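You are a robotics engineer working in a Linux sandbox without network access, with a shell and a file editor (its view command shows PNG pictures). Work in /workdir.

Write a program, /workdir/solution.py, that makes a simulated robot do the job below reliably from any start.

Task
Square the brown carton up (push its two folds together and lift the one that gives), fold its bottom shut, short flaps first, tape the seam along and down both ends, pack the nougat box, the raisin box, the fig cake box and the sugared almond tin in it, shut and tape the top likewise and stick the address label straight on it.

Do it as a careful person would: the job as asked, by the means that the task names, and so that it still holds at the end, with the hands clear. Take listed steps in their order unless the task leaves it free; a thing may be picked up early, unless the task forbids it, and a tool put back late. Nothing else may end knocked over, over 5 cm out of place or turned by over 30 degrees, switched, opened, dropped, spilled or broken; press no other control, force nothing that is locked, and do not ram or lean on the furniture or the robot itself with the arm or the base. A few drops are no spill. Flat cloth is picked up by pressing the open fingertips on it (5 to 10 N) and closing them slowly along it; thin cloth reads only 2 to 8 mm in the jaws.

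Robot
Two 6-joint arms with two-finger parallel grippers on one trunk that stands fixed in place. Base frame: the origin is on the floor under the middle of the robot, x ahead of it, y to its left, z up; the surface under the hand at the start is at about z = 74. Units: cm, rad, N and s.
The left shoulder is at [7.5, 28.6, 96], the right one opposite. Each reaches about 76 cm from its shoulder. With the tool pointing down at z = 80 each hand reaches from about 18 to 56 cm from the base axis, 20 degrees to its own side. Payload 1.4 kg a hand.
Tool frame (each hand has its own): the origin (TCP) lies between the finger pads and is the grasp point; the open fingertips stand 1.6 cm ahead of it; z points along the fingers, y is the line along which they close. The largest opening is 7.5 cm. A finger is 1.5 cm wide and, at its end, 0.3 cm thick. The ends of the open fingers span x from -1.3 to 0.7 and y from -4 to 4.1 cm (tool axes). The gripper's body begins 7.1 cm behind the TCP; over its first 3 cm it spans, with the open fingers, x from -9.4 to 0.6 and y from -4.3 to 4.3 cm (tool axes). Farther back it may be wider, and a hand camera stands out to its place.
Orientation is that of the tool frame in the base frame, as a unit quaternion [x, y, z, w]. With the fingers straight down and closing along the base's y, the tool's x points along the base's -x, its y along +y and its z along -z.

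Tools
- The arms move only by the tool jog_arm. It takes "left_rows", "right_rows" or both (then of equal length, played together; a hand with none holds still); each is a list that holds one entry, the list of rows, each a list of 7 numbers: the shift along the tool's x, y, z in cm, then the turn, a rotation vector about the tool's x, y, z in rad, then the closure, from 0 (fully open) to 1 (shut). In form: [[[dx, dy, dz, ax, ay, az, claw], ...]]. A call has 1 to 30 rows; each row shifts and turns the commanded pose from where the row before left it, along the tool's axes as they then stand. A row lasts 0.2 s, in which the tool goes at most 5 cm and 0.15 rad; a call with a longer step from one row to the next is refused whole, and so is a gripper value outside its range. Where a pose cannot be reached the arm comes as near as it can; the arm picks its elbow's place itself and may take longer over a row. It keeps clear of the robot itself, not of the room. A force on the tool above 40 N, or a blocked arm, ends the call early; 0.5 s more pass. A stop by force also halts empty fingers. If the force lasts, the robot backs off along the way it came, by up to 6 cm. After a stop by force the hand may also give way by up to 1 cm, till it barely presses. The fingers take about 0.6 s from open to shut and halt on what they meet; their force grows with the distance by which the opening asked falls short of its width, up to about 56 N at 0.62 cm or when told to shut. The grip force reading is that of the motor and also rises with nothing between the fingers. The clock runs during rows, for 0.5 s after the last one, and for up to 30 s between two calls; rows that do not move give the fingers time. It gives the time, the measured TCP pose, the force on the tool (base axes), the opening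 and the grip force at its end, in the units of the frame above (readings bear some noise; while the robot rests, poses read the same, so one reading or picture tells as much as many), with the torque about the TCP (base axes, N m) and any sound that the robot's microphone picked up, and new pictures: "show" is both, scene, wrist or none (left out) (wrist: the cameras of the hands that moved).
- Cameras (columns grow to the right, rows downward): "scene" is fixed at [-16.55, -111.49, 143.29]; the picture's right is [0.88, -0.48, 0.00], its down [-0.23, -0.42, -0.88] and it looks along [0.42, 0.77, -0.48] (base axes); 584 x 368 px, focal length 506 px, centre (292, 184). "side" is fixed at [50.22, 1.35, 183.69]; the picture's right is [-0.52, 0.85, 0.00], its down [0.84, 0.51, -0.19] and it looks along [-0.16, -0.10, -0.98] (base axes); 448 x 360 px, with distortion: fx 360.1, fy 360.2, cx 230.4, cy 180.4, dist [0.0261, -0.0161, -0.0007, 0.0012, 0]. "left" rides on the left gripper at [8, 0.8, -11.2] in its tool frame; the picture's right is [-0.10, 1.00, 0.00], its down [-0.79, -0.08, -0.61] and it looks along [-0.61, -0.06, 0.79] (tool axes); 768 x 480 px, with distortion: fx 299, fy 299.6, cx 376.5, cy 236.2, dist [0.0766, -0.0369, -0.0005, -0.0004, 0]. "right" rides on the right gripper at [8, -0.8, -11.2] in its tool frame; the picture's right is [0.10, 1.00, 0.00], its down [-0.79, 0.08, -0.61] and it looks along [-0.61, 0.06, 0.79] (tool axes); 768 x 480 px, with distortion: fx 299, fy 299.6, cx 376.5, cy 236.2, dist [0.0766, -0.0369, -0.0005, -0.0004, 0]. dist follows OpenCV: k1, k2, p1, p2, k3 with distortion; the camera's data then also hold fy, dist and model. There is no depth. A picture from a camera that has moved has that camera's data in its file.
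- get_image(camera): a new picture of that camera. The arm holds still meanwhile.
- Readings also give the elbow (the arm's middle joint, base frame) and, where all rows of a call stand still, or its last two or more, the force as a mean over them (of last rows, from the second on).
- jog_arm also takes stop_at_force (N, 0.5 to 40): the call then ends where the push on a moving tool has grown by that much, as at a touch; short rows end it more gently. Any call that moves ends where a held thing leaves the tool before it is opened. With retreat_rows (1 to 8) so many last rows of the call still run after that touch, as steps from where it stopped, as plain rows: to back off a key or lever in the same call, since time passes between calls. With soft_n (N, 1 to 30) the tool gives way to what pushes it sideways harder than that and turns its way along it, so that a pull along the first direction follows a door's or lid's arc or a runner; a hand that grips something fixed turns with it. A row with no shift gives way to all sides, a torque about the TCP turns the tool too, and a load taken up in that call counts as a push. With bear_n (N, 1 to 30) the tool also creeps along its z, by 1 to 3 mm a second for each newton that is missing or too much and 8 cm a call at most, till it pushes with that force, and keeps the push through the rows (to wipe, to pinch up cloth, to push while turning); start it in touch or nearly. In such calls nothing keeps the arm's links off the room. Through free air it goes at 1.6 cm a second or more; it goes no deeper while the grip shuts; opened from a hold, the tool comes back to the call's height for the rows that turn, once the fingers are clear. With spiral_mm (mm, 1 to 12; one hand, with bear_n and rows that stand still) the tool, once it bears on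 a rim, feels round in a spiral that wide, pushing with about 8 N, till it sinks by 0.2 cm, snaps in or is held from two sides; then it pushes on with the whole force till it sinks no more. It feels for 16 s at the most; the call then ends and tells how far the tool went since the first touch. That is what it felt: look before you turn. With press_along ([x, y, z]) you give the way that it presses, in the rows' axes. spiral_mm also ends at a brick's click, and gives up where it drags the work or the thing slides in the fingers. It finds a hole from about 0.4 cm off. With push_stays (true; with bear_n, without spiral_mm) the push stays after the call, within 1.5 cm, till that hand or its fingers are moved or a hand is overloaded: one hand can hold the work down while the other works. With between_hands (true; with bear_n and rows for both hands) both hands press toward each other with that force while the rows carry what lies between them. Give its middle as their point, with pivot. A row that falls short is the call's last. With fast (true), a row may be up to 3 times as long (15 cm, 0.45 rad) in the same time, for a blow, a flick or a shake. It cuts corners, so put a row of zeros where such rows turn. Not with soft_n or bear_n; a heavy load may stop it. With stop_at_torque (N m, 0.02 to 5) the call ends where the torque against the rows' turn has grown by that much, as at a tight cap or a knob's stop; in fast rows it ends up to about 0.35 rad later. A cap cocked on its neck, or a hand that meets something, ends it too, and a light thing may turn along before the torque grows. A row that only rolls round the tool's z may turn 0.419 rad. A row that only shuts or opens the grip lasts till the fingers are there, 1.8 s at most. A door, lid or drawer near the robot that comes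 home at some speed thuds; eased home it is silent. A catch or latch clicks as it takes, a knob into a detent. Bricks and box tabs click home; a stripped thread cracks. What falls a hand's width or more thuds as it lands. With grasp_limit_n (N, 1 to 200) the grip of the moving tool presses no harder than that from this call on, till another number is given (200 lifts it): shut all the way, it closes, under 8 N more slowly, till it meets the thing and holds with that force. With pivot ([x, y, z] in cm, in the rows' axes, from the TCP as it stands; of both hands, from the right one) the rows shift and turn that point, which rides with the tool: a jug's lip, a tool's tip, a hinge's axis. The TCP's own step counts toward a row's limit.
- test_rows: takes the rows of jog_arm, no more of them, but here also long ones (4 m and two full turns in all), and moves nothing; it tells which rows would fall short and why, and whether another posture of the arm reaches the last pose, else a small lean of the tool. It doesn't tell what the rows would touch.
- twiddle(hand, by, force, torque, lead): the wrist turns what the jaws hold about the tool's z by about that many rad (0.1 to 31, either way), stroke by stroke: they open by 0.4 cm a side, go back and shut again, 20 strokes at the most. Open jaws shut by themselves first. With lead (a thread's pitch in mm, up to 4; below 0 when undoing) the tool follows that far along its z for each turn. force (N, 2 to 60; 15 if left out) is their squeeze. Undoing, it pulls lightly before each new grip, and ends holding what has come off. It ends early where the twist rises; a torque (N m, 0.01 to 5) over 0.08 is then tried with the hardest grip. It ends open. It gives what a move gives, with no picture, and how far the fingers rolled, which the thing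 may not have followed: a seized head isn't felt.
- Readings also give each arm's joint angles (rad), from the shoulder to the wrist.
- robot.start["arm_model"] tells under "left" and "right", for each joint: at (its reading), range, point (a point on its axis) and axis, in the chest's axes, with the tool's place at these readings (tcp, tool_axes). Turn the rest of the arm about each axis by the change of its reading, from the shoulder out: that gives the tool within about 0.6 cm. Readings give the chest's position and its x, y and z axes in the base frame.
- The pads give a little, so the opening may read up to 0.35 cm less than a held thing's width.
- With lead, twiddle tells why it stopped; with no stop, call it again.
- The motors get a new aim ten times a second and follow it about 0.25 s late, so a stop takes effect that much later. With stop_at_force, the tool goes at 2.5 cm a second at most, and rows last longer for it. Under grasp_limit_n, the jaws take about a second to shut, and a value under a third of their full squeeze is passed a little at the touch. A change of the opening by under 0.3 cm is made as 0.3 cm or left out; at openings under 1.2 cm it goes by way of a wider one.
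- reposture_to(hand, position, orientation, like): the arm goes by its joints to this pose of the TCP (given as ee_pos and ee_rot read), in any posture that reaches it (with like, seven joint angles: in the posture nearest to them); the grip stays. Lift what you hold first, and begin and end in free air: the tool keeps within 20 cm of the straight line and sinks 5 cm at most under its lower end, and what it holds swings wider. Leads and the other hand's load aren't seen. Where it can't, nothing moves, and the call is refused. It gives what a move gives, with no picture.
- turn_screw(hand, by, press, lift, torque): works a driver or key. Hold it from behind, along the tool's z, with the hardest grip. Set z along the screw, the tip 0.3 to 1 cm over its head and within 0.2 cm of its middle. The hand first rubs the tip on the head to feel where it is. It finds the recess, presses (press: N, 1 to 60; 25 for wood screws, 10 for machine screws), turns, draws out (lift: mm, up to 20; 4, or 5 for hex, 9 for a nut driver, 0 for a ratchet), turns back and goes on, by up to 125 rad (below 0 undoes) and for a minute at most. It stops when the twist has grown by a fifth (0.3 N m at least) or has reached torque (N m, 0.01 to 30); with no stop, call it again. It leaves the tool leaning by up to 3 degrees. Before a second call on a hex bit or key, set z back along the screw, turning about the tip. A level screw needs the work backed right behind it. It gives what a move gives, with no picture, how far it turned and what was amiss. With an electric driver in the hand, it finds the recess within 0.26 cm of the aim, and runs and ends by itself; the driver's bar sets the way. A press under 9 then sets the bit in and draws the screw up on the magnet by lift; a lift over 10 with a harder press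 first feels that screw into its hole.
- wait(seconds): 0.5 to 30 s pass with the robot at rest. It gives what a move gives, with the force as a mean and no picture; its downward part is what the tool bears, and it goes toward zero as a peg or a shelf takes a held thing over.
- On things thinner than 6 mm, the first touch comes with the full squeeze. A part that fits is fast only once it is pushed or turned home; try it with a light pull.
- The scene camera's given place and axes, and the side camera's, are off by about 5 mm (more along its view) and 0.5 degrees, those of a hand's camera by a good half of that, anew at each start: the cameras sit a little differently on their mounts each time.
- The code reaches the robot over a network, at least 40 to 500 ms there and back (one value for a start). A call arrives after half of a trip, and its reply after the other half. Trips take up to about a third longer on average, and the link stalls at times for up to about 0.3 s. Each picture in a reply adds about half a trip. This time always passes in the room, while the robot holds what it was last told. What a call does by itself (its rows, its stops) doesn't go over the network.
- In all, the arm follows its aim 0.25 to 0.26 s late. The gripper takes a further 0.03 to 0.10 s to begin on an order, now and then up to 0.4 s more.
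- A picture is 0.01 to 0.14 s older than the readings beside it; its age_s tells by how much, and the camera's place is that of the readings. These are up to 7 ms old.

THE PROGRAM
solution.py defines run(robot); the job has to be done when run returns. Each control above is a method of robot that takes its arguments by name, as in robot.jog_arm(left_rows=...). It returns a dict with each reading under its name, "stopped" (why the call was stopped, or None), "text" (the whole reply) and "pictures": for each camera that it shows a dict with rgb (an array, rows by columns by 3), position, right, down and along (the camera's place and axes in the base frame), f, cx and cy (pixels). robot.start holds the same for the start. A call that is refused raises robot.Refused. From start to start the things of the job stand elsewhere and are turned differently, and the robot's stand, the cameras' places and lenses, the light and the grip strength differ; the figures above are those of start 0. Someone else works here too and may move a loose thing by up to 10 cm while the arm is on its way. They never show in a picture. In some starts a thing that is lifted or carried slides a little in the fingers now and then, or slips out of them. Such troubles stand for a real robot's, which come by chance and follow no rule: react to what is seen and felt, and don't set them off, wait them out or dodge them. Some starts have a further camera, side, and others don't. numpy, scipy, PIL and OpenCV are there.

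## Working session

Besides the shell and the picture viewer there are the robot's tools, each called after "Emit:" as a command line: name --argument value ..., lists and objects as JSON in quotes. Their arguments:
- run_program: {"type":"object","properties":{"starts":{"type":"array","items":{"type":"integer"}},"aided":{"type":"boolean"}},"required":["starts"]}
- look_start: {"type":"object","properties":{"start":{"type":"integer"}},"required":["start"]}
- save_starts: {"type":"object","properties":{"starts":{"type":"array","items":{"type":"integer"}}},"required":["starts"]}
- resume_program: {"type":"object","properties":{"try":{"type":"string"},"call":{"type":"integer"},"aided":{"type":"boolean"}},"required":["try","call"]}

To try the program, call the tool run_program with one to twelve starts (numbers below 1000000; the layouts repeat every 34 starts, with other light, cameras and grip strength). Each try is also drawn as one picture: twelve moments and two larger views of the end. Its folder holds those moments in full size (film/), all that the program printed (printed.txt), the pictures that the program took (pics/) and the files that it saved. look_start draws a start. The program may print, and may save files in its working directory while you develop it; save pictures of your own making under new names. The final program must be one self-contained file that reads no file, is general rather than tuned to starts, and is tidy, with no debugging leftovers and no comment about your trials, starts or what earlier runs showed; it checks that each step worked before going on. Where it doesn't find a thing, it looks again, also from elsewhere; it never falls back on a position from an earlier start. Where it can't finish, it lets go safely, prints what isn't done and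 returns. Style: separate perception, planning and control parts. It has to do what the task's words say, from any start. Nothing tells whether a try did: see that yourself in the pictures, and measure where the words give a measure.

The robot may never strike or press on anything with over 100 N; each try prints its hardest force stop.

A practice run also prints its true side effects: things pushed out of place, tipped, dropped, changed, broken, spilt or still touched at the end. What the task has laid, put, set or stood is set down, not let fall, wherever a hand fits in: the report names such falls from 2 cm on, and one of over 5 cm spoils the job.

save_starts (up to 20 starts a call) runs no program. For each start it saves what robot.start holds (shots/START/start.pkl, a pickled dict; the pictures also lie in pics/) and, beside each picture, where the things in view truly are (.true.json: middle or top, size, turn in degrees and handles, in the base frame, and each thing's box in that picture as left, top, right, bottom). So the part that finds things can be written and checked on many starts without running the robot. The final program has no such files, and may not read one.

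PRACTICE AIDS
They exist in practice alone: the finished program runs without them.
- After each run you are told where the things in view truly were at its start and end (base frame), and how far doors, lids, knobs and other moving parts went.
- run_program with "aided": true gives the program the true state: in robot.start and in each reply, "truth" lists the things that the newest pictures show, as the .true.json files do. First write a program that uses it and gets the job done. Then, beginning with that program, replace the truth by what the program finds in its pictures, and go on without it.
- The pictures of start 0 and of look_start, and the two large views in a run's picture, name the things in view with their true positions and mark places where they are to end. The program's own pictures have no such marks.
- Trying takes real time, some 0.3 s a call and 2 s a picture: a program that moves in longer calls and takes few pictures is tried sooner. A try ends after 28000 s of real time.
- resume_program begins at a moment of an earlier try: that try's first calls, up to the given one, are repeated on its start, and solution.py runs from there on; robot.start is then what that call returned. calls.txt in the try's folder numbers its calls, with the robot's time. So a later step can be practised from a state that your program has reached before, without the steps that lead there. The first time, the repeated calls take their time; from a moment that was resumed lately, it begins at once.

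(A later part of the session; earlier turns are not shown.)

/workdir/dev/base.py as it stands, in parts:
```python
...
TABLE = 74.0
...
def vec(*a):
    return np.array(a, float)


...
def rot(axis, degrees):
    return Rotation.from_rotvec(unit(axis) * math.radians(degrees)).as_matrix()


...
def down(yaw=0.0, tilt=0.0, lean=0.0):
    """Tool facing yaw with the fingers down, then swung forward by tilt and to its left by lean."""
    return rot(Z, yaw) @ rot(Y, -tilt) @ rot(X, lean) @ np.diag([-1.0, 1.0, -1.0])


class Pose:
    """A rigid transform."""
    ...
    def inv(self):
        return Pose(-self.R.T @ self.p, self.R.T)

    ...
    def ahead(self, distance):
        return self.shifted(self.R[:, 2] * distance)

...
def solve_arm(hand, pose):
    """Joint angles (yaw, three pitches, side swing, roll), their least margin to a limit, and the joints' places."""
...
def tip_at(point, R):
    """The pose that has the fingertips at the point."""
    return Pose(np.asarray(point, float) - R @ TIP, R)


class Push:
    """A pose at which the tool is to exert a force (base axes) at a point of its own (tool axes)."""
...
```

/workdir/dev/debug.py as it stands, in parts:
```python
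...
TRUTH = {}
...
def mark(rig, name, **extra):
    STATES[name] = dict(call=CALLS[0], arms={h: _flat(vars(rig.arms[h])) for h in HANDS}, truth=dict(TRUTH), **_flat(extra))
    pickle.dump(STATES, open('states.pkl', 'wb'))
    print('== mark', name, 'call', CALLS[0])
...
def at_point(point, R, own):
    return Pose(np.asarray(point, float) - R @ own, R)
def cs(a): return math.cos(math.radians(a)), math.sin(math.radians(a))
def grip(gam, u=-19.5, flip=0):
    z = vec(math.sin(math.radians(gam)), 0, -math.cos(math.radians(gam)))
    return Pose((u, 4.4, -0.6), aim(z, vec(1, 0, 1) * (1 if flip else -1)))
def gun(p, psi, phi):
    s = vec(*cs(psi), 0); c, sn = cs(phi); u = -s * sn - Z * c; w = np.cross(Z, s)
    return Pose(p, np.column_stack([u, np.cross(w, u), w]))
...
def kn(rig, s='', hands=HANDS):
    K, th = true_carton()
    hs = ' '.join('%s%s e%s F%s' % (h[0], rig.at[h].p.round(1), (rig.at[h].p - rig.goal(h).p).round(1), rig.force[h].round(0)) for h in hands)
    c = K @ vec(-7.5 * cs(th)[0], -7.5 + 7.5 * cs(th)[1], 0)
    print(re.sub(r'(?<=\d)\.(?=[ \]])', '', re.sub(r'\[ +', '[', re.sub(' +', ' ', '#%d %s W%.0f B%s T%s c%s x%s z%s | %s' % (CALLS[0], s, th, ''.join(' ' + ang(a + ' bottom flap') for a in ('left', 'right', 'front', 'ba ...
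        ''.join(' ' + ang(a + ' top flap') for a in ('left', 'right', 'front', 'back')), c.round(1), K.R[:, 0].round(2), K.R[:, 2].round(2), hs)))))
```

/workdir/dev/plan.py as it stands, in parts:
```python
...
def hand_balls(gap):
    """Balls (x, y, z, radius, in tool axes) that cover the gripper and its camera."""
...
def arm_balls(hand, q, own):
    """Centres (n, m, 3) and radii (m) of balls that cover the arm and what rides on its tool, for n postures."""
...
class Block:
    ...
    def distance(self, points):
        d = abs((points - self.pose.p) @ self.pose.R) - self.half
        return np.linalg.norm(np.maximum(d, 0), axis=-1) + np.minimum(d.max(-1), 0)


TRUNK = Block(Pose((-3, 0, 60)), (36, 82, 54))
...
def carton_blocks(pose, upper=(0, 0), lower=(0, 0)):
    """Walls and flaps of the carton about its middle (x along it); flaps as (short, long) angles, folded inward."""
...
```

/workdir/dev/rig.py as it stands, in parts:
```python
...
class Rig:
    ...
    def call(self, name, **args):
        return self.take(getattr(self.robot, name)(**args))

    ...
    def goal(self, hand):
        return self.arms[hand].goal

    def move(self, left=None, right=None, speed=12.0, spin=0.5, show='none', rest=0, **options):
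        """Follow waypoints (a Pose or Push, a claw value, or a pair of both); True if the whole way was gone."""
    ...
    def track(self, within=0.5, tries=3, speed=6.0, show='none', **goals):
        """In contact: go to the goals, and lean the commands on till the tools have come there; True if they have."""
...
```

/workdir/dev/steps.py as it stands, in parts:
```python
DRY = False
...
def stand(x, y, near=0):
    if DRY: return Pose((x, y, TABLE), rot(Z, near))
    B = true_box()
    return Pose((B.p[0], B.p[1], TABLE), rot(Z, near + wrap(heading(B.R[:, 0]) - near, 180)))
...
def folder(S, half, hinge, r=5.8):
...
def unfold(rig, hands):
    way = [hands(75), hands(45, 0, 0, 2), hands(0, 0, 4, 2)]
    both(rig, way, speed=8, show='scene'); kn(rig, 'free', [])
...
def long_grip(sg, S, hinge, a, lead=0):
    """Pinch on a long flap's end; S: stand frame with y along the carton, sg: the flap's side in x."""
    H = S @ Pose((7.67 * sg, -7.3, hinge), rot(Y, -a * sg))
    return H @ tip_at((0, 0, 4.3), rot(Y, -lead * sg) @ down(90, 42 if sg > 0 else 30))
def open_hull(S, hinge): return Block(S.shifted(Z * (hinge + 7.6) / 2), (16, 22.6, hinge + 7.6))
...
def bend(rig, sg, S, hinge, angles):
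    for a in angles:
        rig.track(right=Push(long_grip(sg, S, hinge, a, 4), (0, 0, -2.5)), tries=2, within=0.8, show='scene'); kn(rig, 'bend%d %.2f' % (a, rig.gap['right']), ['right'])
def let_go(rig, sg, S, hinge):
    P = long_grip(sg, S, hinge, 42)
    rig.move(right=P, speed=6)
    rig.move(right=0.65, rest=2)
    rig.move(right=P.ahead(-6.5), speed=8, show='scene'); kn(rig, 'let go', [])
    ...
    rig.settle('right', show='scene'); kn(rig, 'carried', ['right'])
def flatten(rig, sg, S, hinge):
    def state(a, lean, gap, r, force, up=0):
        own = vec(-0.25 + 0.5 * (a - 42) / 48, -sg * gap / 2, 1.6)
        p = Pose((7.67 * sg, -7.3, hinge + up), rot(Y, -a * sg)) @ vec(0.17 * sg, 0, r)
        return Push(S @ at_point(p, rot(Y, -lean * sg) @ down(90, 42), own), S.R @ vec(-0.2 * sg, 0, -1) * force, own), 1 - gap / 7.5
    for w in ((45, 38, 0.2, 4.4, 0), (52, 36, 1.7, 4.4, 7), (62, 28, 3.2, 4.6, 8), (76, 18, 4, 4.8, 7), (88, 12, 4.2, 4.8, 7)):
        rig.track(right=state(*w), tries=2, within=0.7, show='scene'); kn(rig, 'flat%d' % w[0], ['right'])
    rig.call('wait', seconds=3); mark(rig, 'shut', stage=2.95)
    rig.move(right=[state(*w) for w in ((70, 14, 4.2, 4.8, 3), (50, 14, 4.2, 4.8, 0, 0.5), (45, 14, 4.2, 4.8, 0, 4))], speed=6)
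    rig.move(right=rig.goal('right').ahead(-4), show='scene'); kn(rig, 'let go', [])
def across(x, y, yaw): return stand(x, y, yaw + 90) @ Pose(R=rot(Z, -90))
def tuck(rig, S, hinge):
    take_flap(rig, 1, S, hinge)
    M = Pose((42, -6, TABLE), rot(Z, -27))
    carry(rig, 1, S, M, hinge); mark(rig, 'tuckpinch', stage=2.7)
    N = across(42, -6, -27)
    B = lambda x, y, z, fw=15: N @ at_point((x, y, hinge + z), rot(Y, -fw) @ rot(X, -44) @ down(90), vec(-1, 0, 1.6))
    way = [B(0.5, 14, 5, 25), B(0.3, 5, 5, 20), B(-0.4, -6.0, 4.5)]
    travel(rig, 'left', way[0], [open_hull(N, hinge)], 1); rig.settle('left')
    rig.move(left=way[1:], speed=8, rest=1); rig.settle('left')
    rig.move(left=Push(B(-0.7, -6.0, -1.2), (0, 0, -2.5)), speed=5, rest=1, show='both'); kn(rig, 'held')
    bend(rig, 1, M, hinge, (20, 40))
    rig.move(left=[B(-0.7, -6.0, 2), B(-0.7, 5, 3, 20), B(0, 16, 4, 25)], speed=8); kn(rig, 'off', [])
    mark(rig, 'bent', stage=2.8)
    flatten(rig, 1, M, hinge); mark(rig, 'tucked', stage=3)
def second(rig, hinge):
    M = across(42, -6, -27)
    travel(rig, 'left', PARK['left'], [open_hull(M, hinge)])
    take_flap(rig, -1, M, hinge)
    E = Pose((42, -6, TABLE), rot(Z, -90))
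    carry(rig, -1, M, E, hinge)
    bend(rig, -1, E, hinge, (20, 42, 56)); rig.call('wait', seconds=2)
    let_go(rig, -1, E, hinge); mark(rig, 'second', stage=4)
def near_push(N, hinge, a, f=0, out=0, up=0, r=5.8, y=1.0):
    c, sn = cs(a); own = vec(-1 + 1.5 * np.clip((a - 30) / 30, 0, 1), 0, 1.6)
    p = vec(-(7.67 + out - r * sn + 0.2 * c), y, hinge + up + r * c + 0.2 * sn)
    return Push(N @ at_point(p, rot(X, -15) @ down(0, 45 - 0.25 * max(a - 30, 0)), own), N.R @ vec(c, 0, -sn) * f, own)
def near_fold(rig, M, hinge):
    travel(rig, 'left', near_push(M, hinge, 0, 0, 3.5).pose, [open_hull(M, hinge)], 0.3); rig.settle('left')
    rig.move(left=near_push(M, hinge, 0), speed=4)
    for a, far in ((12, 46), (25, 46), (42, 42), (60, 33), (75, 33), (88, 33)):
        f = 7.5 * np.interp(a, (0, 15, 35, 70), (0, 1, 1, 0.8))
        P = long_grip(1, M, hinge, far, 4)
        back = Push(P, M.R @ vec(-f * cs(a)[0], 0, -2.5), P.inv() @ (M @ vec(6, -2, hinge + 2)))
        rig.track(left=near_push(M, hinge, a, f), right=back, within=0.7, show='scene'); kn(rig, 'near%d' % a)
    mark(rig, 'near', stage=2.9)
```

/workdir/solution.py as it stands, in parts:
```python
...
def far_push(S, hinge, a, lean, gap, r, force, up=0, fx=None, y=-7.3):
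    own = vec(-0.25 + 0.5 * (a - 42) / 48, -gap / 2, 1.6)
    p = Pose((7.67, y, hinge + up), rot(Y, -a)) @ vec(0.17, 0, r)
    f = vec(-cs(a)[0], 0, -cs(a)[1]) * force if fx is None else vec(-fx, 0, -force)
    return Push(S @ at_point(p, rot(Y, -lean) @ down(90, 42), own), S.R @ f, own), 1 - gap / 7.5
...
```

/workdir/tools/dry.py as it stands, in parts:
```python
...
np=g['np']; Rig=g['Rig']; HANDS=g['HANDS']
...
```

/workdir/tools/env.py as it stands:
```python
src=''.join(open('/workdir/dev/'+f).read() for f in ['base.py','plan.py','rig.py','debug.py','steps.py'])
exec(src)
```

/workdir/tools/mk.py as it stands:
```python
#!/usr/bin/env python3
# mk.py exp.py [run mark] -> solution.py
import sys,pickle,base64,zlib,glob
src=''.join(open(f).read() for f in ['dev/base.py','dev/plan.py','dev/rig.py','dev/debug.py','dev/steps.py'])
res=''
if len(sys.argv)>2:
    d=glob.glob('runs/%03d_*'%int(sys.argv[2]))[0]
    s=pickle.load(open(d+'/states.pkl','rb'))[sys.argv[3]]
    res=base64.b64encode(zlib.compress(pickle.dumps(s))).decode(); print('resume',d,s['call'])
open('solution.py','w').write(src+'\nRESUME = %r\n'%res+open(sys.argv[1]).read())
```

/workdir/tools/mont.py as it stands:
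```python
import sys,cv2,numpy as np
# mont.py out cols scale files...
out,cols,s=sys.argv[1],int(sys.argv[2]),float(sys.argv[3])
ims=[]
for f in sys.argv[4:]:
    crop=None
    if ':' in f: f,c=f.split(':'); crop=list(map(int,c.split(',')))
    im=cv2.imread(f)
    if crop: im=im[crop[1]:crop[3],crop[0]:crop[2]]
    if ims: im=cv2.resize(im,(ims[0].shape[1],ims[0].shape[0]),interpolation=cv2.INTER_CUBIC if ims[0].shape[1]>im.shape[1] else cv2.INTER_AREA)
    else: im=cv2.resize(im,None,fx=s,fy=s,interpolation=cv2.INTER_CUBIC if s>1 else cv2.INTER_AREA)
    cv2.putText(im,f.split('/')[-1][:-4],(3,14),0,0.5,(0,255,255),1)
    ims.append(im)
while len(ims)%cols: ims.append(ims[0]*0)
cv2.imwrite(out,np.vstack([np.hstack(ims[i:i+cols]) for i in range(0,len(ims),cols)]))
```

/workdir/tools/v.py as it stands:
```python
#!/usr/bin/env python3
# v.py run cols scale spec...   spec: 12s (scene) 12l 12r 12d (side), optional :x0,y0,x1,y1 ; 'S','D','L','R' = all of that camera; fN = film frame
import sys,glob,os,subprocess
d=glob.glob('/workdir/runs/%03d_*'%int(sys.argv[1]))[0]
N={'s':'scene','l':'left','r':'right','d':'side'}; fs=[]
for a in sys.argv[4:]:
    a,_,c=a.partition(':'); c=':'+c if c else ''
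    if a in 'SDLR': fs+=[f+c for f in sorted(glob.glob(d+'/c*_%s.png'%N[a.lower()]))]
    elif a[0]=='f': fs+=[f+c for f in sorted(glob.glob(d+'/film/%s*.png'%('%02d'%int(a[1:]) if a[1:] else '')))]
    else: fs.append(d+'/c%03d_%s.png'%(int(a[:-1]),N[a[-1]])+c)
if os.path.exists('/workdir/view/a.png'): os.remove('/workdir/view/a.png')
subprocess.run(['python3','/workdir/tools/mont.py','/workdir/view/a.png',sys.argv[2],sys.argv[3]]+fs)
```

```bash
cd /workdir; cat > /tmp/a.py <<'E'
exec(open('/workdir/tools/env.py').read())
def lg(S,hinge,a,tilt,y,r): return S @ Pose((7.67, y, hinge), rot(Y, -a)) @ tip_at((0, 0, r), down(90, tilt))
hinge=17.15
own=hand_balls(0.35); body=own[[0]+list(range(19,len(own)))]
# motor cylinder finer
body=np.r_[body,[(-4.4,0,z,2.9) for z in (-11,-13,-14.5)]]
for yaw,c in ((-27,(42,-6)),(-35,(42,-6)),(-45,(42,-6)),(-35,(44,-10))):
  S=Pose((*c,TABLE),rot(Z,yaw))
  bl=carton_blocks(S@Pose(Z*(hinge-4.8),rot(Z,90)),upper=(90,0))
  near=[b for b in bl if (S.inv()@b.pose.p)[0]<-5 and b.pose.p[2]>TABLE+hinge][0]
  walls=[b for b in bl if abs(b.pose.p[2]-TABLE-hinge+4.8)<.1]
  print(yaw,c)
  for tilt,y,r in ((42,-7.3,4.3),(50,-8,4.3),(58,-8,4.3),(66,-8,4.5),(74,-8,4.5)):
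    o=[]
    for a in (0,30,42,55,65,75,85):
        P=lg(S,hinge,a,tilt,y,r); q,m,_=solve_arm('right',P); cc,rr=arm_balls('right',q,body)
        tr=TRUNK.distance(cc)-rr; tr[:,0]-=4.4
        o.append('%d:m%.2f n%.1f w%.1f t%.0f'%(a,m,(near.distance(cc)-rr).min(),min((w.distance(cc)-rr).min() for w in walls),tr.min()))
    print('  ',tilt,y,' | '.join(o))
E
python3 /tmp/a.py
```

```text
-27 (42, -6)
   42 -7.3 0:m0.83 n11.5 w10.6 t25 | 30:m0.78 n4.7 w7.6 t20 | 42:m0.59 n1.7 w5.7 t17 | 55:m0.41 n-1.6 w3.4 t14 | 65:m0.29 n-1.8 w1.7 t11 | 75:m0.22 n-1.8 w-0.8 t6 | 85:m-0.21 n-1.7 w-1.7 t2
   50 -8 0:m0.83 n11.7 w10.2 t23 | 30:m0.66 n5.0 w7.4 t19 | 42:m0.49 n1.7 w5.8 t17 | 55:m0.31 n-1.8 w4.0 t13 | 65:m0.20 n-1.7 w2.0 t9 | 75:m0.13 n-1.8 w0.2 t5 | 85:m-0.33 n-0.8 w-0.3 t1
   58 -8 0:m0.70 n11.8 w9.5 t22 | 30:m0.58 n5.1 w7.1 t19 | 42:m0.41 n1.9 w5.7 t16 | 55:m0.25 n-0.1 w4.2 t12 | 65:m0.16 n-0.1 w2.5 t8 | 75:m0.03 n-0.1 w0.4 t5 | 85:m-0.40 n-0.1 w-0.1 t1
   66 -8 0:m0.58 n11.9 w9.0 t22 | 30:m0.50 n5.6 w6.8 t18 | 42:m0.36 n2.8 w5.7 t15 | 55:m0.22 n1.5 w4.6 t11 | 65:m0.13 n1.5 w3.1 t8 | 75:m-0.06 n1.5 w1.4 t4 | 85:m-0.44 n1.5 w1.1 t1
   74 -8 0:m0.47 n12.1 w8.3 t21 | 30:m0.44 n6.2 w6.5 t16 | 42:m0.32 n4.1 w5.6 t13 | 55:m0.20 n3.2 w4.8 t9 | 65:m0.14 n3.0 w3.8 t7 | 75:m-0.14 n3.0 w2.6 t4 | 85:m-0.43 n3.0 w2.5 t1
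-35 (42, -6)
   42 -7.3 0:m0.94 n11.5 w10.6 t22 | 30:m0.74 n4.7 w7.6 t18 | 42:m0.59 n1.7 w5.7 t16 | 55:m0.43 n-1.6 w3.4 t13 | 65:m0.33 n-1.8 w1.7 t11 | 75:m0.26 n-1.8 w-0.8 t6 | 85:m-0.14 n-1.7 w-1.7 t2
   50 -8 0:m0.92 n11.7 w10.2 t20 | 30:m0.60 n5.0 w7.4 t17 | 42:m0.46 n1.7 w5.8 t15 | 55:m0.31 n-1.8 w4.0 t12 | 65:m0.21 n-1.7 w2.0 t9 | 75:m0.15 n-1.8 w0.2 t5 | 85:m-0.29 n-0.8 w-0.3 t1
   58 -8 0:m0.81 n11.8 w9.5 t19 | 30:m0.50 n5.1 w7.1 t17 | 42:m0.36 n1.9 w5.7 t15 | 55:m0.22 n-0.1 w4.2 t12 | 65:m0.14 n-0.1 w2.5 t8 | 75:m0.03 n-0.1 w0.4 t5 | 85:m-0.40 n-0.1 w-0.1 t1
   66 -8 0:m0.71 n11.9 w9.0 t18 | 30:m0.40 n5.6 w6.8 t16 | 42:m0.28 n2.8 w5.7 t14 | 55:m0.16 n1.5 w4.6 t10 | 65:m0.09 n1.5 w3.1 t7 | 75:m-0.10 n1.5 w1.4 t4 | 85:m-0.49 n1.5 w1.1 t1
   74 -8 0:m0.59 n12.1 w8.3 t18 | 30:m0.32 n6.2 w6.5 t14 | 42:m0.22 n4.1 w5.6 t11 | 55:m0.12 n3.2 w4.8 t8 | 65:m0.07 n3.0 w3.8 t6 | 75:m-0.22 n3.0 w2.6 t3 | 85:m-0.53 n3.0 w2.5 t1
-45 (42, -6)
   42 -7.3 0:m1.03 n11.5 w10.6 t19 | 30:m0.73 n4.7 w7.6 t16 | 42:m0.62 n1.7 w5.7 t14 | 55:m0.50 n-1.6 w3.4 t12 | 65:m0.42 n-1.8 w1.7 t10 | 75:m0.36 n-1.8 w-0.8 t7 | 85:m-0.01 n-1.7 w-1.7 t2
   50 -8 0:m0.85 n11.7 w10.2 t17 | 30:m0.57 n5.0 w7.4 t14 | 42:m0.46 n1.7 w5.8 t13 | 55:m0.35 n-1.8 w4.0 t11 | 65:m0.27 n-1.7 w2.0 t9 | 75:m0.22 n-1.8 w0.2 t6 | 85:m-0.18 n-0.8 w-0.3 t1
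   58 -8 0:m0.70 n11.8 w9.5 t15 | 30:m0.44 n5.1 w7.1 t14 | 42:m0.34 n1.9 w5.7 t13 | 55:m0.23 n-0.1 w4.2 t11 | 65:m0.17 n-0.1 w2.5 t8 | 75:m0.09 n-0.1 w0.4 t5 | 85:m-0.32 n-0.1 w-0.1 t1
   66 -8 0:m0.56 n11.9 w9.0 t15 | 30:m0.33 n5.6 w6.8 t14 | 42:m0.23 n2.8 w5.7 t12 | 55:m0.14 n1.5 w4.6 t10 | 65:m0.08 n1.5 w3.1 t7 | 75:m-0.08 n1.5 w1.4 t4 | 85:m-0.45 n1.5 w1.1 t1
   74 -8 0:m0.42 n12.1 w8.3 t14 | 30:m0.22 n6.2 w6.5 t13 | 42:m0.14 n4.1 w5.6 t11 | 55:m0.07 n3.2 w4.8 t8 | 65:m0.03 n3.0 w3.8 t6 | 75:m-0.26 n3.0 w2.6 t3 | 85:m-0.57 n3.0 w2.5 t0
-35 (44, -10)
   42 -7.3 0:m0.86 n11.5 w10.6 t24 | 30:m0.76 n4.7 w7.6 t20 | 42:m0.58 n1.7 w5.7 t18 | 55:m0.40 n-1.6 w3.4 t15 | 65:m0.29 n-1.8 w1.7 t11 | 75:m0.21 n-1.8 w-0.8 t7 | 85:m-0.21 n-1.7 w-1.7 t2
   50 -8 0:m0.85 n11.7 w10.2 t22 | 30:m0.64 n5.0 w7.4 t19 | 42:m0.47 n1.7 w5.8 t17 | 55:m0.30 n-1.8 w4.0 t13 | 65:m0.19 n-1.7 w2.0 t10 | 75:m0.12 n-1.8 w0.2 t6 | 85:m-0.34 n-0.8 w-0.3 t1
   58 -8 0:m0.72 n11.8 w9.5 t21 | 30:m0.54 n5.1 w7.1 t19 | 42:m0.39 n1.9 w5.7 t16 | 55:m0.23 n-0.1 w4.2 t12 | 65:m0.14 n-0.1 w2.5 t8 | 75:m0.02 n-0.1 w0.4 t5 | 85:m-0.42 n-0.1 w-0.1 t1
   66 -8 0:m0.61 n11.9 w9.0 t20 | 30:m0.46 n5.6 w6.8 t18 | 42:m0.32 n2.8 w5.7 t14 | 55:m0.19 n1.5 w4.6 t11 | 65:m0.10 n1.5 w3.1 t7 | 75:m-0.09 n1.5 w1.4 t4 | 85:m-0.47 n1.5 w1.1 t1
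   74 -8 0:m0.50 n12.1 w8.3 t20 | 30:m0.40 n6.2 w6.5 t15 | 42:m0.28 n4.1 w5.6 t12 | 55:m0.17 n3.2 w4.8 t9 | 65:m0.11 n3.0 w3.8 t6 | 75:m-0.17 n3.0 w2.6 t4 | 85:m-0.48 n3.0 w2.5 t1
```

```bash
cd /workdir; python3 - <<'E'
s=open('/workdir/dev/steps.py').read()
s=s.replace("""    H = S @ Pose((7.67 * sg, -7.3, hinge), rot(Y, -a * sg))
    return H @ tip_at((0, 0, 4.3), rot(Y, -lead * sg) @ down(90, 42 if sg > 0 else 30))""","""    H = S @ Pose((7.67 * sg, -7.8, hinge), rot(Y, -a * sg))
    return H @ tip_at((0, 0, 4.3), rot(Y, -lead * sg) @ down(90, 68))""")
s=s.replace("bend(rig, 1, M, hinge, (20, 40))","bend(rig, 1, M, hinge, (20, 38))")
s=s.replace("""    mark(rig, 'bent', stage=2.8)
    flatten(rig, 1, M, hinge); mark(rig, 'tucked', stage=3)""","""    mark(rig, 'bent', stage=2.8)
    bend(rig, 1, M, hinge, (55,))
    near_fold(rig, M, hinge)
    for w in ((58, 54, 0.3, 4.4, 5), (62, 45, 1.7, 4.5, 7), (66, 32, 3.2, 4.6, 7), (76, 20, 4.2, 4.8, 7), (89, 12, 4.2, 4.8, 8)):
        rig.track(right=far_push(M, hinge, *w), tries=2, within=0.7, show='scene'); kn(rig, 'flat%d' % w[0])
    rig.call('wait', seconds=3); mark(rig, 'shut')
    rig.move(right=[far_push(M, hinge, *w) for w in ((70, 10, 4.2, 4.8, 3), (50, 10, 4.2, 4.8, 0, 0.5), (45, 10, 4.2, 4.8, 0, 5))], speed=6)
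    rig.move(left=[near_push(M, hinge, *w) for w in ((70, 3), (50, 0, 0, 0.5), (45, 0, 2, 4))], speed=6, show='scene'); kn(rig, 'free'); mark(rig, 'longs', stage=5)""")
s=s.replace("((12, 46), (25, 46), (42, 42), (60, 33), (75, 33), (88, 33))","((12, 55), (25, 55), (42, 55), (60, 55), (75, 55), (89, 55))")
s=s.replace("r=5.8, y=1.0","r=5.8, y=0.0")
s+='''def far_push(S, hinge, a, lean, gap, r, force, up=0, y=-7.8):
    own = vec(0.4, -gap / 2, 1.6)
    p = Pose((7.67, y, hinge + up), rot(Y, -a)) @ vec(0.17, 0, r)
    return Push(S @ at_point(p, rot(Y, -lean) @ down(90, np.interp(lean, (12, 50), (50, 68))), own), S.R @ vec(-cs(a)[0], 0, -cs(a)[1]) * force, own), 1 - gap / 7.5
'''
open('/workdir/dev/steps.py','w').write(s)
E
cat > dev/exp.py <<'E'
def experiment(rig, s):
    S = stand(42, -4, 90) @ Pose(R=rot(Z, -90))
    rig.call('wait', seconds=2)
    unfold(rig, folder(S, 11.17, 16.75))
    tuck(rig, stand(42, -4, 90) @ Pose(R=rot(Z, -90)), 17.15)
E
python3 tools/mk.py dev/exp.py 58 folded11; python3 tools/dry.py
```

```text
resume runs/058_start42 91
== mark tuckpinch call 97
== mark bent call 104
== mark near call 114
== mark shut call 120
== mark longs call 122
dry time 75 s, calls 122
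```

Emit:
resume_program --try "058_start42" --call 91 --aided true

```text
start 42: the program ran to its end; ended at 300 s after 48 calls; force stops 0; side effects: pc carton back bottom is still touched; pc carton front bottom is still touched; picture: runs/063_start42/film.png
truly, at the start (base frame, cm): brown carton middle [44.7, -4.5, 74.2], turned -90.0 degrees; nougat box middle [39.6, 37.1, 75.2], turned -98.0 degrees; brown carton inside top [40.5, -4.5, 81.8], turned -90.0 degrees; raisin box middle [32.9, 23.4, 75.8], turned 22.0 degrees; fig cake box middle [29.1, 12.1, 75.5], turned 95.0 degrees; sugared almond tin middle [50.3, 34.2, 76.9], turned -42.0 degrees; address label middle [55.2, 23.0, 81.5], turned -90.0 degrees; brown carton front bottom flap middle [36.1, -4.5, 74.2], turned to 0.0 degrees (shut 90.0, open 0.0); brown carton left bottom flap middle [36.5, -1.0, 74.8], turned to 0.0 degrees (shut 90.0, open 0.0); brown carton back bottom flap middle [36.1, -19.5, 75.1], turned to 0.0 degrees (shut 90.0, open 0.0); brown carton left wall middle [44.7, -1.0, 74.8], turned to 2.0 degrees (shut 90.0, open 0.0); brown carton right bottom flap middle [36.5, -23.0, 74.4], turned to -0.0 degrees (shut 90.0, open 0.0); brown carton back wall middle [44.7, -19.5, 75.1], turned to 178.0 degrees (shut 90.0, open 0.0); brown carton right wall middle [44.7, -23.0, 74.4], turned to 2.0 degrees (shut 90.0, open 0.0); label feeder middle [57.8, 23.0, 77.7], turned -90.0 degrees; brown carton left top flap middle [52.9, -1.0, 74.8], turned to 0.0 degrees (shut 90.0, open 0.0)
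truly, at the end (base frame, cm): brown carton middle [45.4, -0.9, 86.4], turned -160.0 degrees; nougat box middle [39.6, 37.1, 75.2], turned -98.0 degrees; brown carton inside top [48.0, -8.1, 90.6], turned -160.0 degrees; raisin box middle [32.9, 23.4, 75.8], turned 22.0 degrees; fig cake box middle [29.1, 12.1, 75.5], turned 95.0 degrees; sugared almond tin middle [50.3, 34.2, 76.9], turned -42.0 degrees; address label middle [55.2, 23.0, 81.5], turned -90.0 degrees; brown carton front bottom flap middle [46.6, -4.4, 92.1], turned to 76.0 degrees (shut 90.0, open 0.0); brown carton right bottom flap middle [41.3, -10.4, 90.9], turned to 89.3 degrees (shut 90.0, open 0.0); brown carton right wall middle [37.8, -11.9, 86.4], turned to 92.2 degrees (shut 90.0, open 0.0); brown carton back bottom flap middle [50.1, -12.2, 93.4], turned to 54.5 degrees (shut 90.0, open 0.0); brown carton left bottom flap middle [55.3, -5.7, 90.9], turned to 88.7 degrees (shut 90.0, open 0.0); brown carton back wall middle [51.2, -15.2, 86.4], turned to 87.8 degrees (shut 90.0, open 0.0); brown carton left wall middle [58.8, -4.2, 86.4], turned to 92.2 degrees (shut 90.0, open 0.0); brown carton front top flap middle [45.4, -1.0, 77.8], turned to 0.9 degrees (shut 90.0, open 0.0); brown carton right top flap middle [37.8, -11.9, 78.2], turned to -0.0 degrees (shut 90.0, open 0.0)
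truly, parts that move: brown carton front bottom flap turns from 90 (shut) to 0 (open) degrees: 0 at the start, 0 to 77.1 on the way, 76 at the end; brown carton left bottom flap turns from 90 (shut) to 0 (open) degrees: 0 at the start, 0 to 132.7 on the way, 88.7 at the end; brown carton back bottom flap turns from 90 (shut) to 0 (open) degrees: 0 at the start, 0 to 71.2 on the way, 54.5 at the end; brown carton left wall turns from 90 (shut) to 0 (open) degrees: 2 at the start, 2 to 92.3 on the way, 92.2 at the end; brown carton right bottom flap turns from 90 (shut) to 0 (open) degrees: -0 at the start, -0 to 131.8 on the way, 89.3 at the end; brown carton back wall turns from 90 (shut) to 0 (open) degrees: 178 at the start, 87.7 to 178 on the way, 87.8 at the end; brown carton right wall turns from 90 (shut) to 0 (open) degrees: 2 at the start, 2 to 92.3 on the way, 92.2 at the end; brown carton left top flap turns from 90 (shut) to 0 (open) degrees: 0 at the start, 0 to 0 on the way, -0 at the end
F[1 -1 1]
#101 carried W88 B 76 76 0 4 T -0~ -0 1~ 3 c[42.7 -5.6 86.6] x[0.46 0.89 -0 ] z[-0.03 0.01 -1 ] | r[44.8 -17.7 96.4] e[0.5 0.1 0.6] F[0 -0 7]
== mark tuckpinch call 101
#108 held W88 B 115 103 0 3 T -0~ -0 1 6 c[42.7 -5.6 86.4] x[0.46 0.89 -0 ] z[-0 -0 -1] | l[39.4 -10.2 91.8] e[0.3 -0.2 0 ] F[1 -0 5] r[44.7 -17.6 96.4] e[0.4 0.1 0.6] F[0 -1 8]
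#110 bend20 0.29 W88 B 116 104 0 24 T -0~ -0 1 5 c[42.7 -5.7 86.4] x[0.46 0.89 0 ] z[-0 0 -1] | r[43.2 -17 96.2] e[0.1 0.2 0.7] F[-0 1 9]
#112 bend38 0.29 W88 B 117 106 0 45 T -0~ -0 -0 8 c[42.9 -5.8 86.4] x[0.45 0.89 -0 ] z[-0 0 -1] | r[42.1 -16.5 95.3] e[0.1 0 0.5] F[-5 -1 9]
#113 off W87 B 84 89 0 45 T -0~ -0 -0~ 8 c[43.2 -5.8 86.4] x[0.47 0.88 0 ] z[0 0 -1] | 
== mark bent call 113
#114 bend55 0.29 W87 B 87 89 0 64 T -0~ -0 -0~ 11 c[43.8 -6 86.4] x[0.48 0.88 0.01] z[0 0.01 -1 ] | r[41.6 -16.3 94.1] e[0.4 -0.2 0.3] F[-0 0 9]
#122 near12 W88 B 87 89 4 67 T -0~ -0 -0~ 7 c[43 -5.9 86.5] x[0.45 0.89 0 ] z[-0 0.01 -1 ] | l[34.8 -2.1 97 ] e[0.3 -0.1 -0.3] F[-0 0 1] r[40.9 -15.8 93.7] e[-0.2 0.3 -0.1] F[0 -0 10]
#124 near25 W88 B 88 89 4 70 T -0~ -0 -0 7~ c[43.3 -6.1 86.8] x[0.45 0.89 0.01] z[-0.04 0.03 -1 ] | l[35.4 -2.4 96.7] e[-0.2 0.2 -0.2] F[-4 3 0] r[41.4 -16.2 93.6] e[0.2 -0.1 -0.2] F[1 -1 9]
#127 near42 W87 B 88 89 6 71 T -0~ -0 -0 7~ c[44.5 -6.6 87.2] x[0.51 0.86 0.03] z[-0.06 0.07 -1 ] | l[36.9 -3.4 96.4] e[-0.5 0 -0.1] F[-6 5 0] r[41.8 -16.7 93.5] e[0.6 -0.6 -0.3] F[6 -1 7]
#130 near60 W88 B 88 89 16 69 T -0~ -0 -0 7~ c[46 -7.4 87.3] x[0.64 0.77 0.05] z[-0.02 0.09 -1 ] | l[38.6 -3.4 95.5] e[-0.6 0.8 -0.3] F[-10 9 1] r[41.4 -16.9 93.8] e[0.3 -0.8 -0 ] F[10 -4 6]
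#133 near75 W90 B 88 88 30 67 T -0~ -0 0 7~ c[46.7 -7.8 86.8] x[0.71 0.7 0.05] z[0.03 0.04 -1 ] | l[39.4 -3.6 94.6] e[-0.5 0.8 0.2] F[-11 11 6] r[41.2 -16.5 93.7] e[0.1 -0.4 -0.1] F[11 -8 6]
#136 near89 W89 B 89 89 72 68 T -0~ -0 -0 7~ c[48.7 -10.7 86.3] x[0.87 0.5 -0 ] z[-0.01 0.01 -1 ] | l[43.2 -6.8 94.5] e[3 -2.2 1.5] F[-6 8 11] r[41.2 -17.7 93.6] e[0 -1.6 -0.2] F[6 -10 9]
== mark near call 136
#137 flat58 W91 B 89 89 77 62 T -0~ -0 9 7~ c[48.3 -9 86.4] x[0.92 0.4 -0 ] z[-0 -0 -1] | l[43.9 -6.3 94 ] e[3.7 -1.7 1 ] F[-7 10 10] r[40.2 -15 94.2] e[-0.4 0.6 0.2] F[5 -14 7]
!! #138 stopped in row 4 (right hand): the arm was blocked; the commanded pose is now the measured one
#139 abort W92 B 89 89 76 54 T -0~ -0 1 7~ c[48.3 -8 86.4] x[0.94 0.34 -0 ] z[-0 0 -1] | l[44.2 -5.6 94.6] e[4 -1 1.6] F[-0 2 3] r[40 -13.5 95.8] e[-0.7 2.1 1.8] F[1 -1 2]
```

```bash
cd /workdir; python3 tools/v.py 63 3 2 114s:160,60,440,300 124s:160,60,440,300 127s:160,60,440,300 130s:160,60,440,300 133s:160,60,440,300 136s:160,60,440,300; head -12 runs/063_start42/printed.txt
```

```text
#93 free W87 B 76 76 0 0 T -0 -0 1~ 0~ c[42.1 -4.1 86.4] x[-0.03 1 -0 ] z[0 -0 -1] | 
#98 pinch 0.26 W88 B 76 76 0 1 T -0~ -0 1~ 1 c[42.1 -4.1 86.4] x[-0.02 1 -0 ] z[0 -0 -1] | r[49.7 -13.5 96.2] e[0.1 -0.1 0.4] F[1 -1 1]
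#101 carried W88 B 76 76 0 4 T -0~ -0 1~ 3 c[42.7 -5.6 86.6] x[0.46 0.89 -0 ] z[-0.03 0.01 -1 ] | r[44.8 -17.7 96.4] e[0.5 0.1 0.6] F[0 -0 7]
== mark tuckpinch call 101
#108 held W88 B 115 103 0 3 T -0~ -0 1 6 c[42.7 -5.6 86.4] x[0.46 0.89 -0 ] z[-0 -0 -1] | l[39.4 -10.2 91.8] e[0.3 -0.2 0 ] F[1 -0 5] r[44.7 -17.6 96.4] e[0.4 0.1 0.6] F[0 -1 8]
#110 bend20 0.29 W88 B 116 104 0 24 T -0~ -0 1 5 c[42.7 -5.7 86.4] x[0.46 0.89 0 ] z[-0 0 -1] | r[43.2 -17 96.2] e[0.1 0.2 0.7] F[-0 1 9]
#112 bend38 0.29 W88 B 117 106 0 45 T -0~ -0 -0 8 c[42.9 -5.8 86.4] x[0.45 0.89 -0 ] z[-0 0 -1] | r[42.1 -16.5 95.3] e[0.1 0 0.5] F[-5 -1 9]
#113 off W87 B 84 89 0 45 T -0~ -0 -0~ 8 c[43.2 -5.8 86.4] x[0.47 0.88 0 ] z[0 0 -1] | 
== mark bent call 113
#114 bend55 0.29 W87 B 87 89 0 64 T -0~ -0 -0~ 11 c[43.8 -6 86.4] x[0.48 0.88 0.01] z[0 0.01 -1 ] | r[41.6 -16.3 94.1] e[0.4 -0.2 0.3] F[-0 0 9]
#122 near12 W88 B 87 89 4 67 T -0~ -0 -0~ 7 c[43 -5.9 86.5] x[0.45 0.89 0 ] z[-0 0.01 -1 ] | l[34.8 -2.1 97 ] e[0.3 -0.1 -0.3] F[-0 0 1] r[40.9 -15.8 93.7] e[-0.2 0.3 -0.1] F[0 -0 10]
#124 near25 W88 B 88 89 4 70 T -0~ -0 -0 7~ c[43.3 -6.1 86.8] x[0.45 0.89 0.01] z[-0.04 0.03 -1 ] | l[35.4 -2.4 96.7] e[-0.2 0.2 -0.2] F[-4 3 0] r[41.4 -16.2 93.6] e[0.2 -0.1 -0.2] F[1 -1 9]
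```

View /workdir/view/a.png

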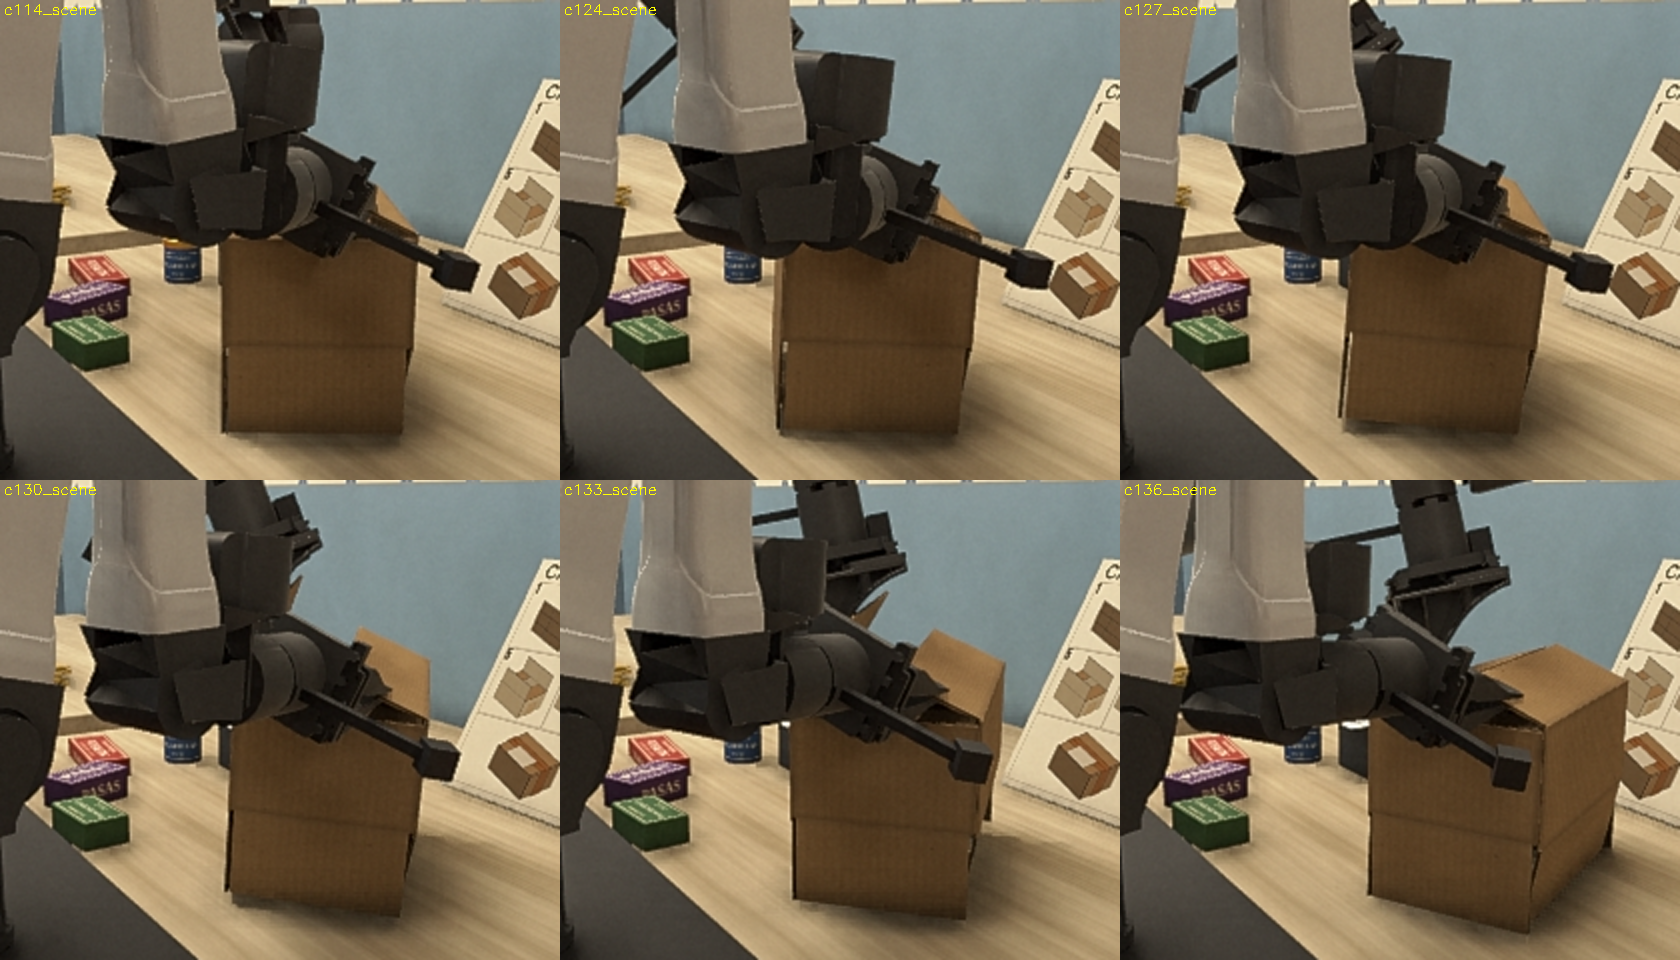

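```bash
cd /workdir
python3 - <<'E'
s=open('/workdir/dev/steps.py').read()
a=s.index("def flatten("); b=s.index("def across(")
s=s[:a]+'''def flatten(rig, sg, S, hinge):
    def state(a, lean, gap, force, up=0, r=4.5):
        own = vec(0.3, -sg * gap / 2, 1.6)
        p = Pose((7.67 * sg, -7.8, hinge + up), rot(Y, -a * sg)) @ vec(0.17 * sg, 0, r)
        R = rot(Y, -lean * sg) @ down(90, np.interp(lean, (12, 50), (52, 68)))
        return Push(S @ at_point(p, R, own), S.R @ vec(-0.6 * cs(a)[0] * sg, 0, -1) * force, own), 1 - gap / 7.5
    rig.move(right=state(68, 60, 0.2, 6), speed=5)
    for w in ((70, 50, 1.6, 9), (73, 38, 2.6, 10), (77, 26, 3.4, 10), (83, 16, 4.1, 10), (90, 12, 4.2, 11)):
        rig.move(right=state(*w), rest=1, speed=6, show='scene'); kn(rig, 'flat%d' % w[0], ['right'])
    rig.call('wait', seconds=3)
    rig.move(right=[state(*w) for w in ((75, 12, 4.2, 4), (55, 12, 4.2, 0, 0.5), (50, 12, 4.2, 0, 5))], speed=6)
    rig.move(right=rig.goal('right').ahead(-4), show='scene'); kn(rig, 'let go', [])
'''+s[b:]
a=s.index("    bend(rig, 1, M, hinge, (55,))"); b=s.index("def second(")
s=s[:a]+'''    bend(rig, 1, M, hinge, (52, 62)); flatten(rig, 1, M, hinge); mark(rig, 'tucked', stage=3)
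'''+s[b:s.index("def near_push(")]
s=s.replace('''    bend(rig, -1, E, hinge, (20, 42, 56)); rig.call('wait', seconds=2)
    let_go(rig, -1, E, hinge); mark''','''    bend(rig, -1, E, hinge, (20, 42, 62)); flatten(rig, -1, E, hinge); mark''')
s=s.replace("E = Pose((42, -6, TABLE), rot(Z, -90))","E = Pose((46, -10, TABLE), rot(Z, -70))")
s=s.replace("Push(long_grip(sg, S, hinge, a, 4), (0, 0, -2.5)), tries=2","Push(long_grip(sg, S, hinge, a, 2), (0, 0, -1)), tries=1")
open('/workdir/dev/steps.py','w').write(s)
E
cat > dev/exp.py <<'E'
def experiment(rig, s):
    M = Pose((42, -6, TABLE), rot(Z, -27)); hinge = 17.15
    bend(rig, 1, M, hinge, (52, 62)); flatten(rig, 1, M, hinge); mark(rig, 'tucked', stage=3)
    assert DRY or TRUTH['back bottom flap']['now'] > 38
    second(rig, hinge)
E
python3 tools/mk.py dev/exp.py 63 bent; python3 tools/dry.py
cat > /tmp/b.py <<'E'
exec(open('/workdir/tools/env.py').read())
# gun reach along the seam for carton yaws
for c in ((42,-6),(46,-10),(50,-10),(44,-14)):
  for yaw in (-27,-50,-70,-90):
    S=Pose((*c,TABLE),rot(Z,yaw)); o=[]
    for gam in (0,30,55):
      for sgn in (1,-1):
        psi=yaw+90+(180 if sgn>0 else 0)
        f=lambda y,z:[phi for phi in range(-40,131,10) if solve_arm('right',gun(S@vec(0,y*sgn,z),psi,phi)@grip(gam))[1]>0.08]
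        r=[f(12.4,13),f(0,18.6),f(-12.4,13)]
        if all(r): o.append('g%d %s '%(gam,'in' if sgn>0 else 'out')+'/'.join('%d..%d'%(x[0],x[-1]) for x in r))
    print(c,yaw,' | '.join(o))
E
python3 /tmp/b.py
```

```text
resume runs/063_start42 113
== mark tucked call 124
== mark second call 141
dry time 58 s, calls 141
(42, -6) -27 g30 out 20..30/-40..10/-40..0 | g55 out 10..10/-20..-10/-40..-10
(42, -6) -50 g55 in 40..80/40..80/40..40 | g55 out -40..-20/-40..-20/-40..-20
(42, -6) -70 g30 in 30..80/20..80/10..90 | g55 in 30..80/20..70/10..100
(42, -6) -90 
(46, -10) -27 
(46, -10) -50 g30 out -40..-10/-40..-20/-40..-20 | g55 out -40..-10/-40..-20/-40..-20
(46, -10) -70 g30 in 40..80/40..70/30..100 | g55 in 30..80/30..80/20..100 | g55 out -40..-40/-40..-30/-40..-30
(46, -10) -90 g30 in 20..80/10..70/-20..50 | g55 in 20..80/20..70/0..30
(50, -10) -27 
(50, -10) -50 g30 out -40..0/-40..-10/-40..-20 | g55 out -40..0/-40..-20/-40..-20
(50, -10) -70 g30 in 40..90/40..70/30..70 | g55 in 40..80/30..80/20..80 | g55 out -40..-30/-40..-30/-40..-30
(50, -10) -90 g30 in 30..80/10..80/-10..50 | g55 in 30..80/20..70/0..60
(44, -14) -27 g0 out 70..80/70..130/70..80
(44, -14) -50 g30 out -40..0/-40..-10/-40..-10 | g55 out -40..-10/-40..-10/-40..-10
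(44, -14) -70 g30 in 40..80/50..70/100..100 | g55 in 30..80/30..80/20..100
(44, -14) -90 g30 in 20..80/10..70/-10..50 | g55 in 20..80/20..70/0..50
```

Emit:
resume_program --try "063_start42" --call 113 --aided true

```text
start 42: the program ran to its end; ended at 259 s after 5 calls; force stops 0; side effects: pc carton back bottom is still touched; picture: runs/064_start42/film.png
truly, at the start (base frame, cm): brown carton middle [44.7, -4.5, 74.2], turned -90.0 degrees; nougat box middle [39.6, 37.1, 75.2], turned -98.0 degrees; brown carton inside top [40.5, -4.5, 81.8], turned -90.0 degrees; raisin box middle [32.9, 23.4, 75.8], turned 22.0 degrees; fig cake box middle [29.1, 12.1, 75.5], turned 95.0 degrees; sugared almond tin middle [50.3, 34.2, 76.9], turned -42.0 degrees; address label middle [55.2, 23.0, 81.5], turned -90.0 degrees; brown carton front bottom flap middle [36.1, -4.5, 74.2], turned to 0.0 degrees (shut 90.0, open 0.0); brown carton left bottom flap middle [36.5, -1.0, 74.8], turned to 0.0 degrees (shut 90.0, open 0.0); brown carton back bottom flap middle [36.1, -19.5, 75.1], turned to 0.0 degrees (shut 90.0, open 0.0); brown carton left wall middle [44.7, -1.0, 74.8], turned to 2.0 degrees (shut 90.0, open 0.0); brown carton right bottom flap middle [36.5, -23.0, 74.4], turned to -0.0 degrees (shut 90.0, open 0.0); brown carton back wall middle [44.7, -19.5, 75.1], turned to 178.0 degrees (shut 90.0, open 0.0); brown carton right wall middle [44.7, -23.0, 74.4], turned to 2.0 degrees (shut 90.0, open 0.0); label feeder middle [57.8, 23.0, 77.7], turned -90.0 degrees; brown carton left top flap middle [52.9, -1.0, 74.8], turned to 0.0 degrees (shut 90.0, open 0.0)
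truly, at the end (base frame, cm): brown carton middle [36.2, -0.9, 86.4], turned -120.0 degrees; nougat box middle [39.6, 37.1, 75.2], turned -98.0 degrees; brown carton inside top [42.8, -4.8, 90.6], turned -120.0 degrees; raisin box middle [32.9, 23.4, 75.8], turned 22.0 degrees; fig cake box middle [29.1, 12.1, 75.5], turned 95.0 degrees; sugared almond tin middle [50.3, 34.2, 76.9], turned -42.0 degrees; address label middle [55.2, 23.0, 81.5], turned -90.0 degrees; brown carton right bottom flap middle [39.0, -11.5, 90.9], turned to 88.7 degrees (shut 90.0, open 0.0); brown carton back bottom flap middle [46.6, -7.8, 93.8], turned to 48.1 degrees (shut 90.0, open 0.0); brown carton right wall middle [37.0, -14.7, 86.4], turned to 87.4 degrees (shut 90.0, open 0.0); brown carton left bottom flap middle [46.2, 1.4, 91.2], turned to 84.6 degrees (shut 90.0, open 0.0); brown carton left wall middle [48.3, 4.5, 86.4], turned to 87.4 degrees (shut 90.0, open 0.0); brown carton back wall middle [49.1, -9.3, 86.4], turned to 92.6 degrees (shut 90.0, open 0.0); brown carton front bottom flap middle [36.2, -0.9, 95.0], turned to 0.1 degrees (shut 90.0, open 0.0); brown carton right top flap middle [36.9, -14.7, 78.2], turned to -0.0 degrees (shut 90.0, open 0.0); brown carton back top flap middle [49.0, -9.2, 77.8], turned to 1.0 degrees (shut 90.0, open 0.0)
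truly, parts that move: brown carton front bottom flap turns from 90 (shut) to 0 (open) degrees: 0 at the start, 0 to 0.1 on the way, 0.1 at the end; brown carton left bottom flap turns from 90 (shut) to 0 (open) degrees: 0 at the start, 0 to 132.7 on the way, 84.6 at the end; brown carton back bottom flap turns from 90 (shut) to 0 (open) degrees: 0 at the start, 0 to 70.1 on the way, 48.1 at the end; brown carton left wall turns from 90 (shut) to 0 (open) degrees: 2 at the start, 2 to 88.3 on the way, 87.4 at the end; brown carton right bottom flap turns from 90 (shut) to 0 (open) degrees: -0 at the start, -0 to 131.8 on the way, 88.7 at the end; brown carton back wall turns from 90 (shut) to 0 (open) degrees: 178 at the start, 91.7 to 178 on the way, 92.6 at the end; brown carton right wall turns from 90 (shut) to 0 (open) degrees: 2 at the start, 2 to 88.3 on the way, 87.4 at the end; brown carton left top flap turns from 90 (shut) to 0 (open) degrees: 0 at the start, 0 to 0 on the way, -0 at the end
#114 bend52 0.29 W87 B 86 89 0 59 T -0~ -0 -0~ 11 c[43.8 -6.1 86.5] x[0.48 0.88 0.01] z[-0.01 0.01 -1 ] | r[41.9 -16.4 94.5] e[0.6 -0.2 0.5] F[-2 -1 8]
#115 bend62 0.29 W87 B 88 89 0 70 T -0~ -0 -0~ 9 c[43.6 -6.1 86.6] x[0.49 0.87 0.02] z[0.01 0.02 -1 ] | r[40.9 -16.2 93.7] e[0 -0.2 0.4] F[0 1 10]
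!! #117 stopped in row 5 (right hand): the arm was blocked (hand on something outside); the commanded pose is now the measured one
#118 abort W87 B 84 89 0 48 T -0~ -0 -0~ 1 c[42.6 -5.1 86.4] x[0.51 0.86 -0 ] z[0 -0 -1] | l[50 9.3 96.7] e[0.2 0.1 -0.1] F[-0 -1 0] r[41.1 -15.5 95.3] e[0.8 -0.1 1.9] F[-1 -1 3]
```

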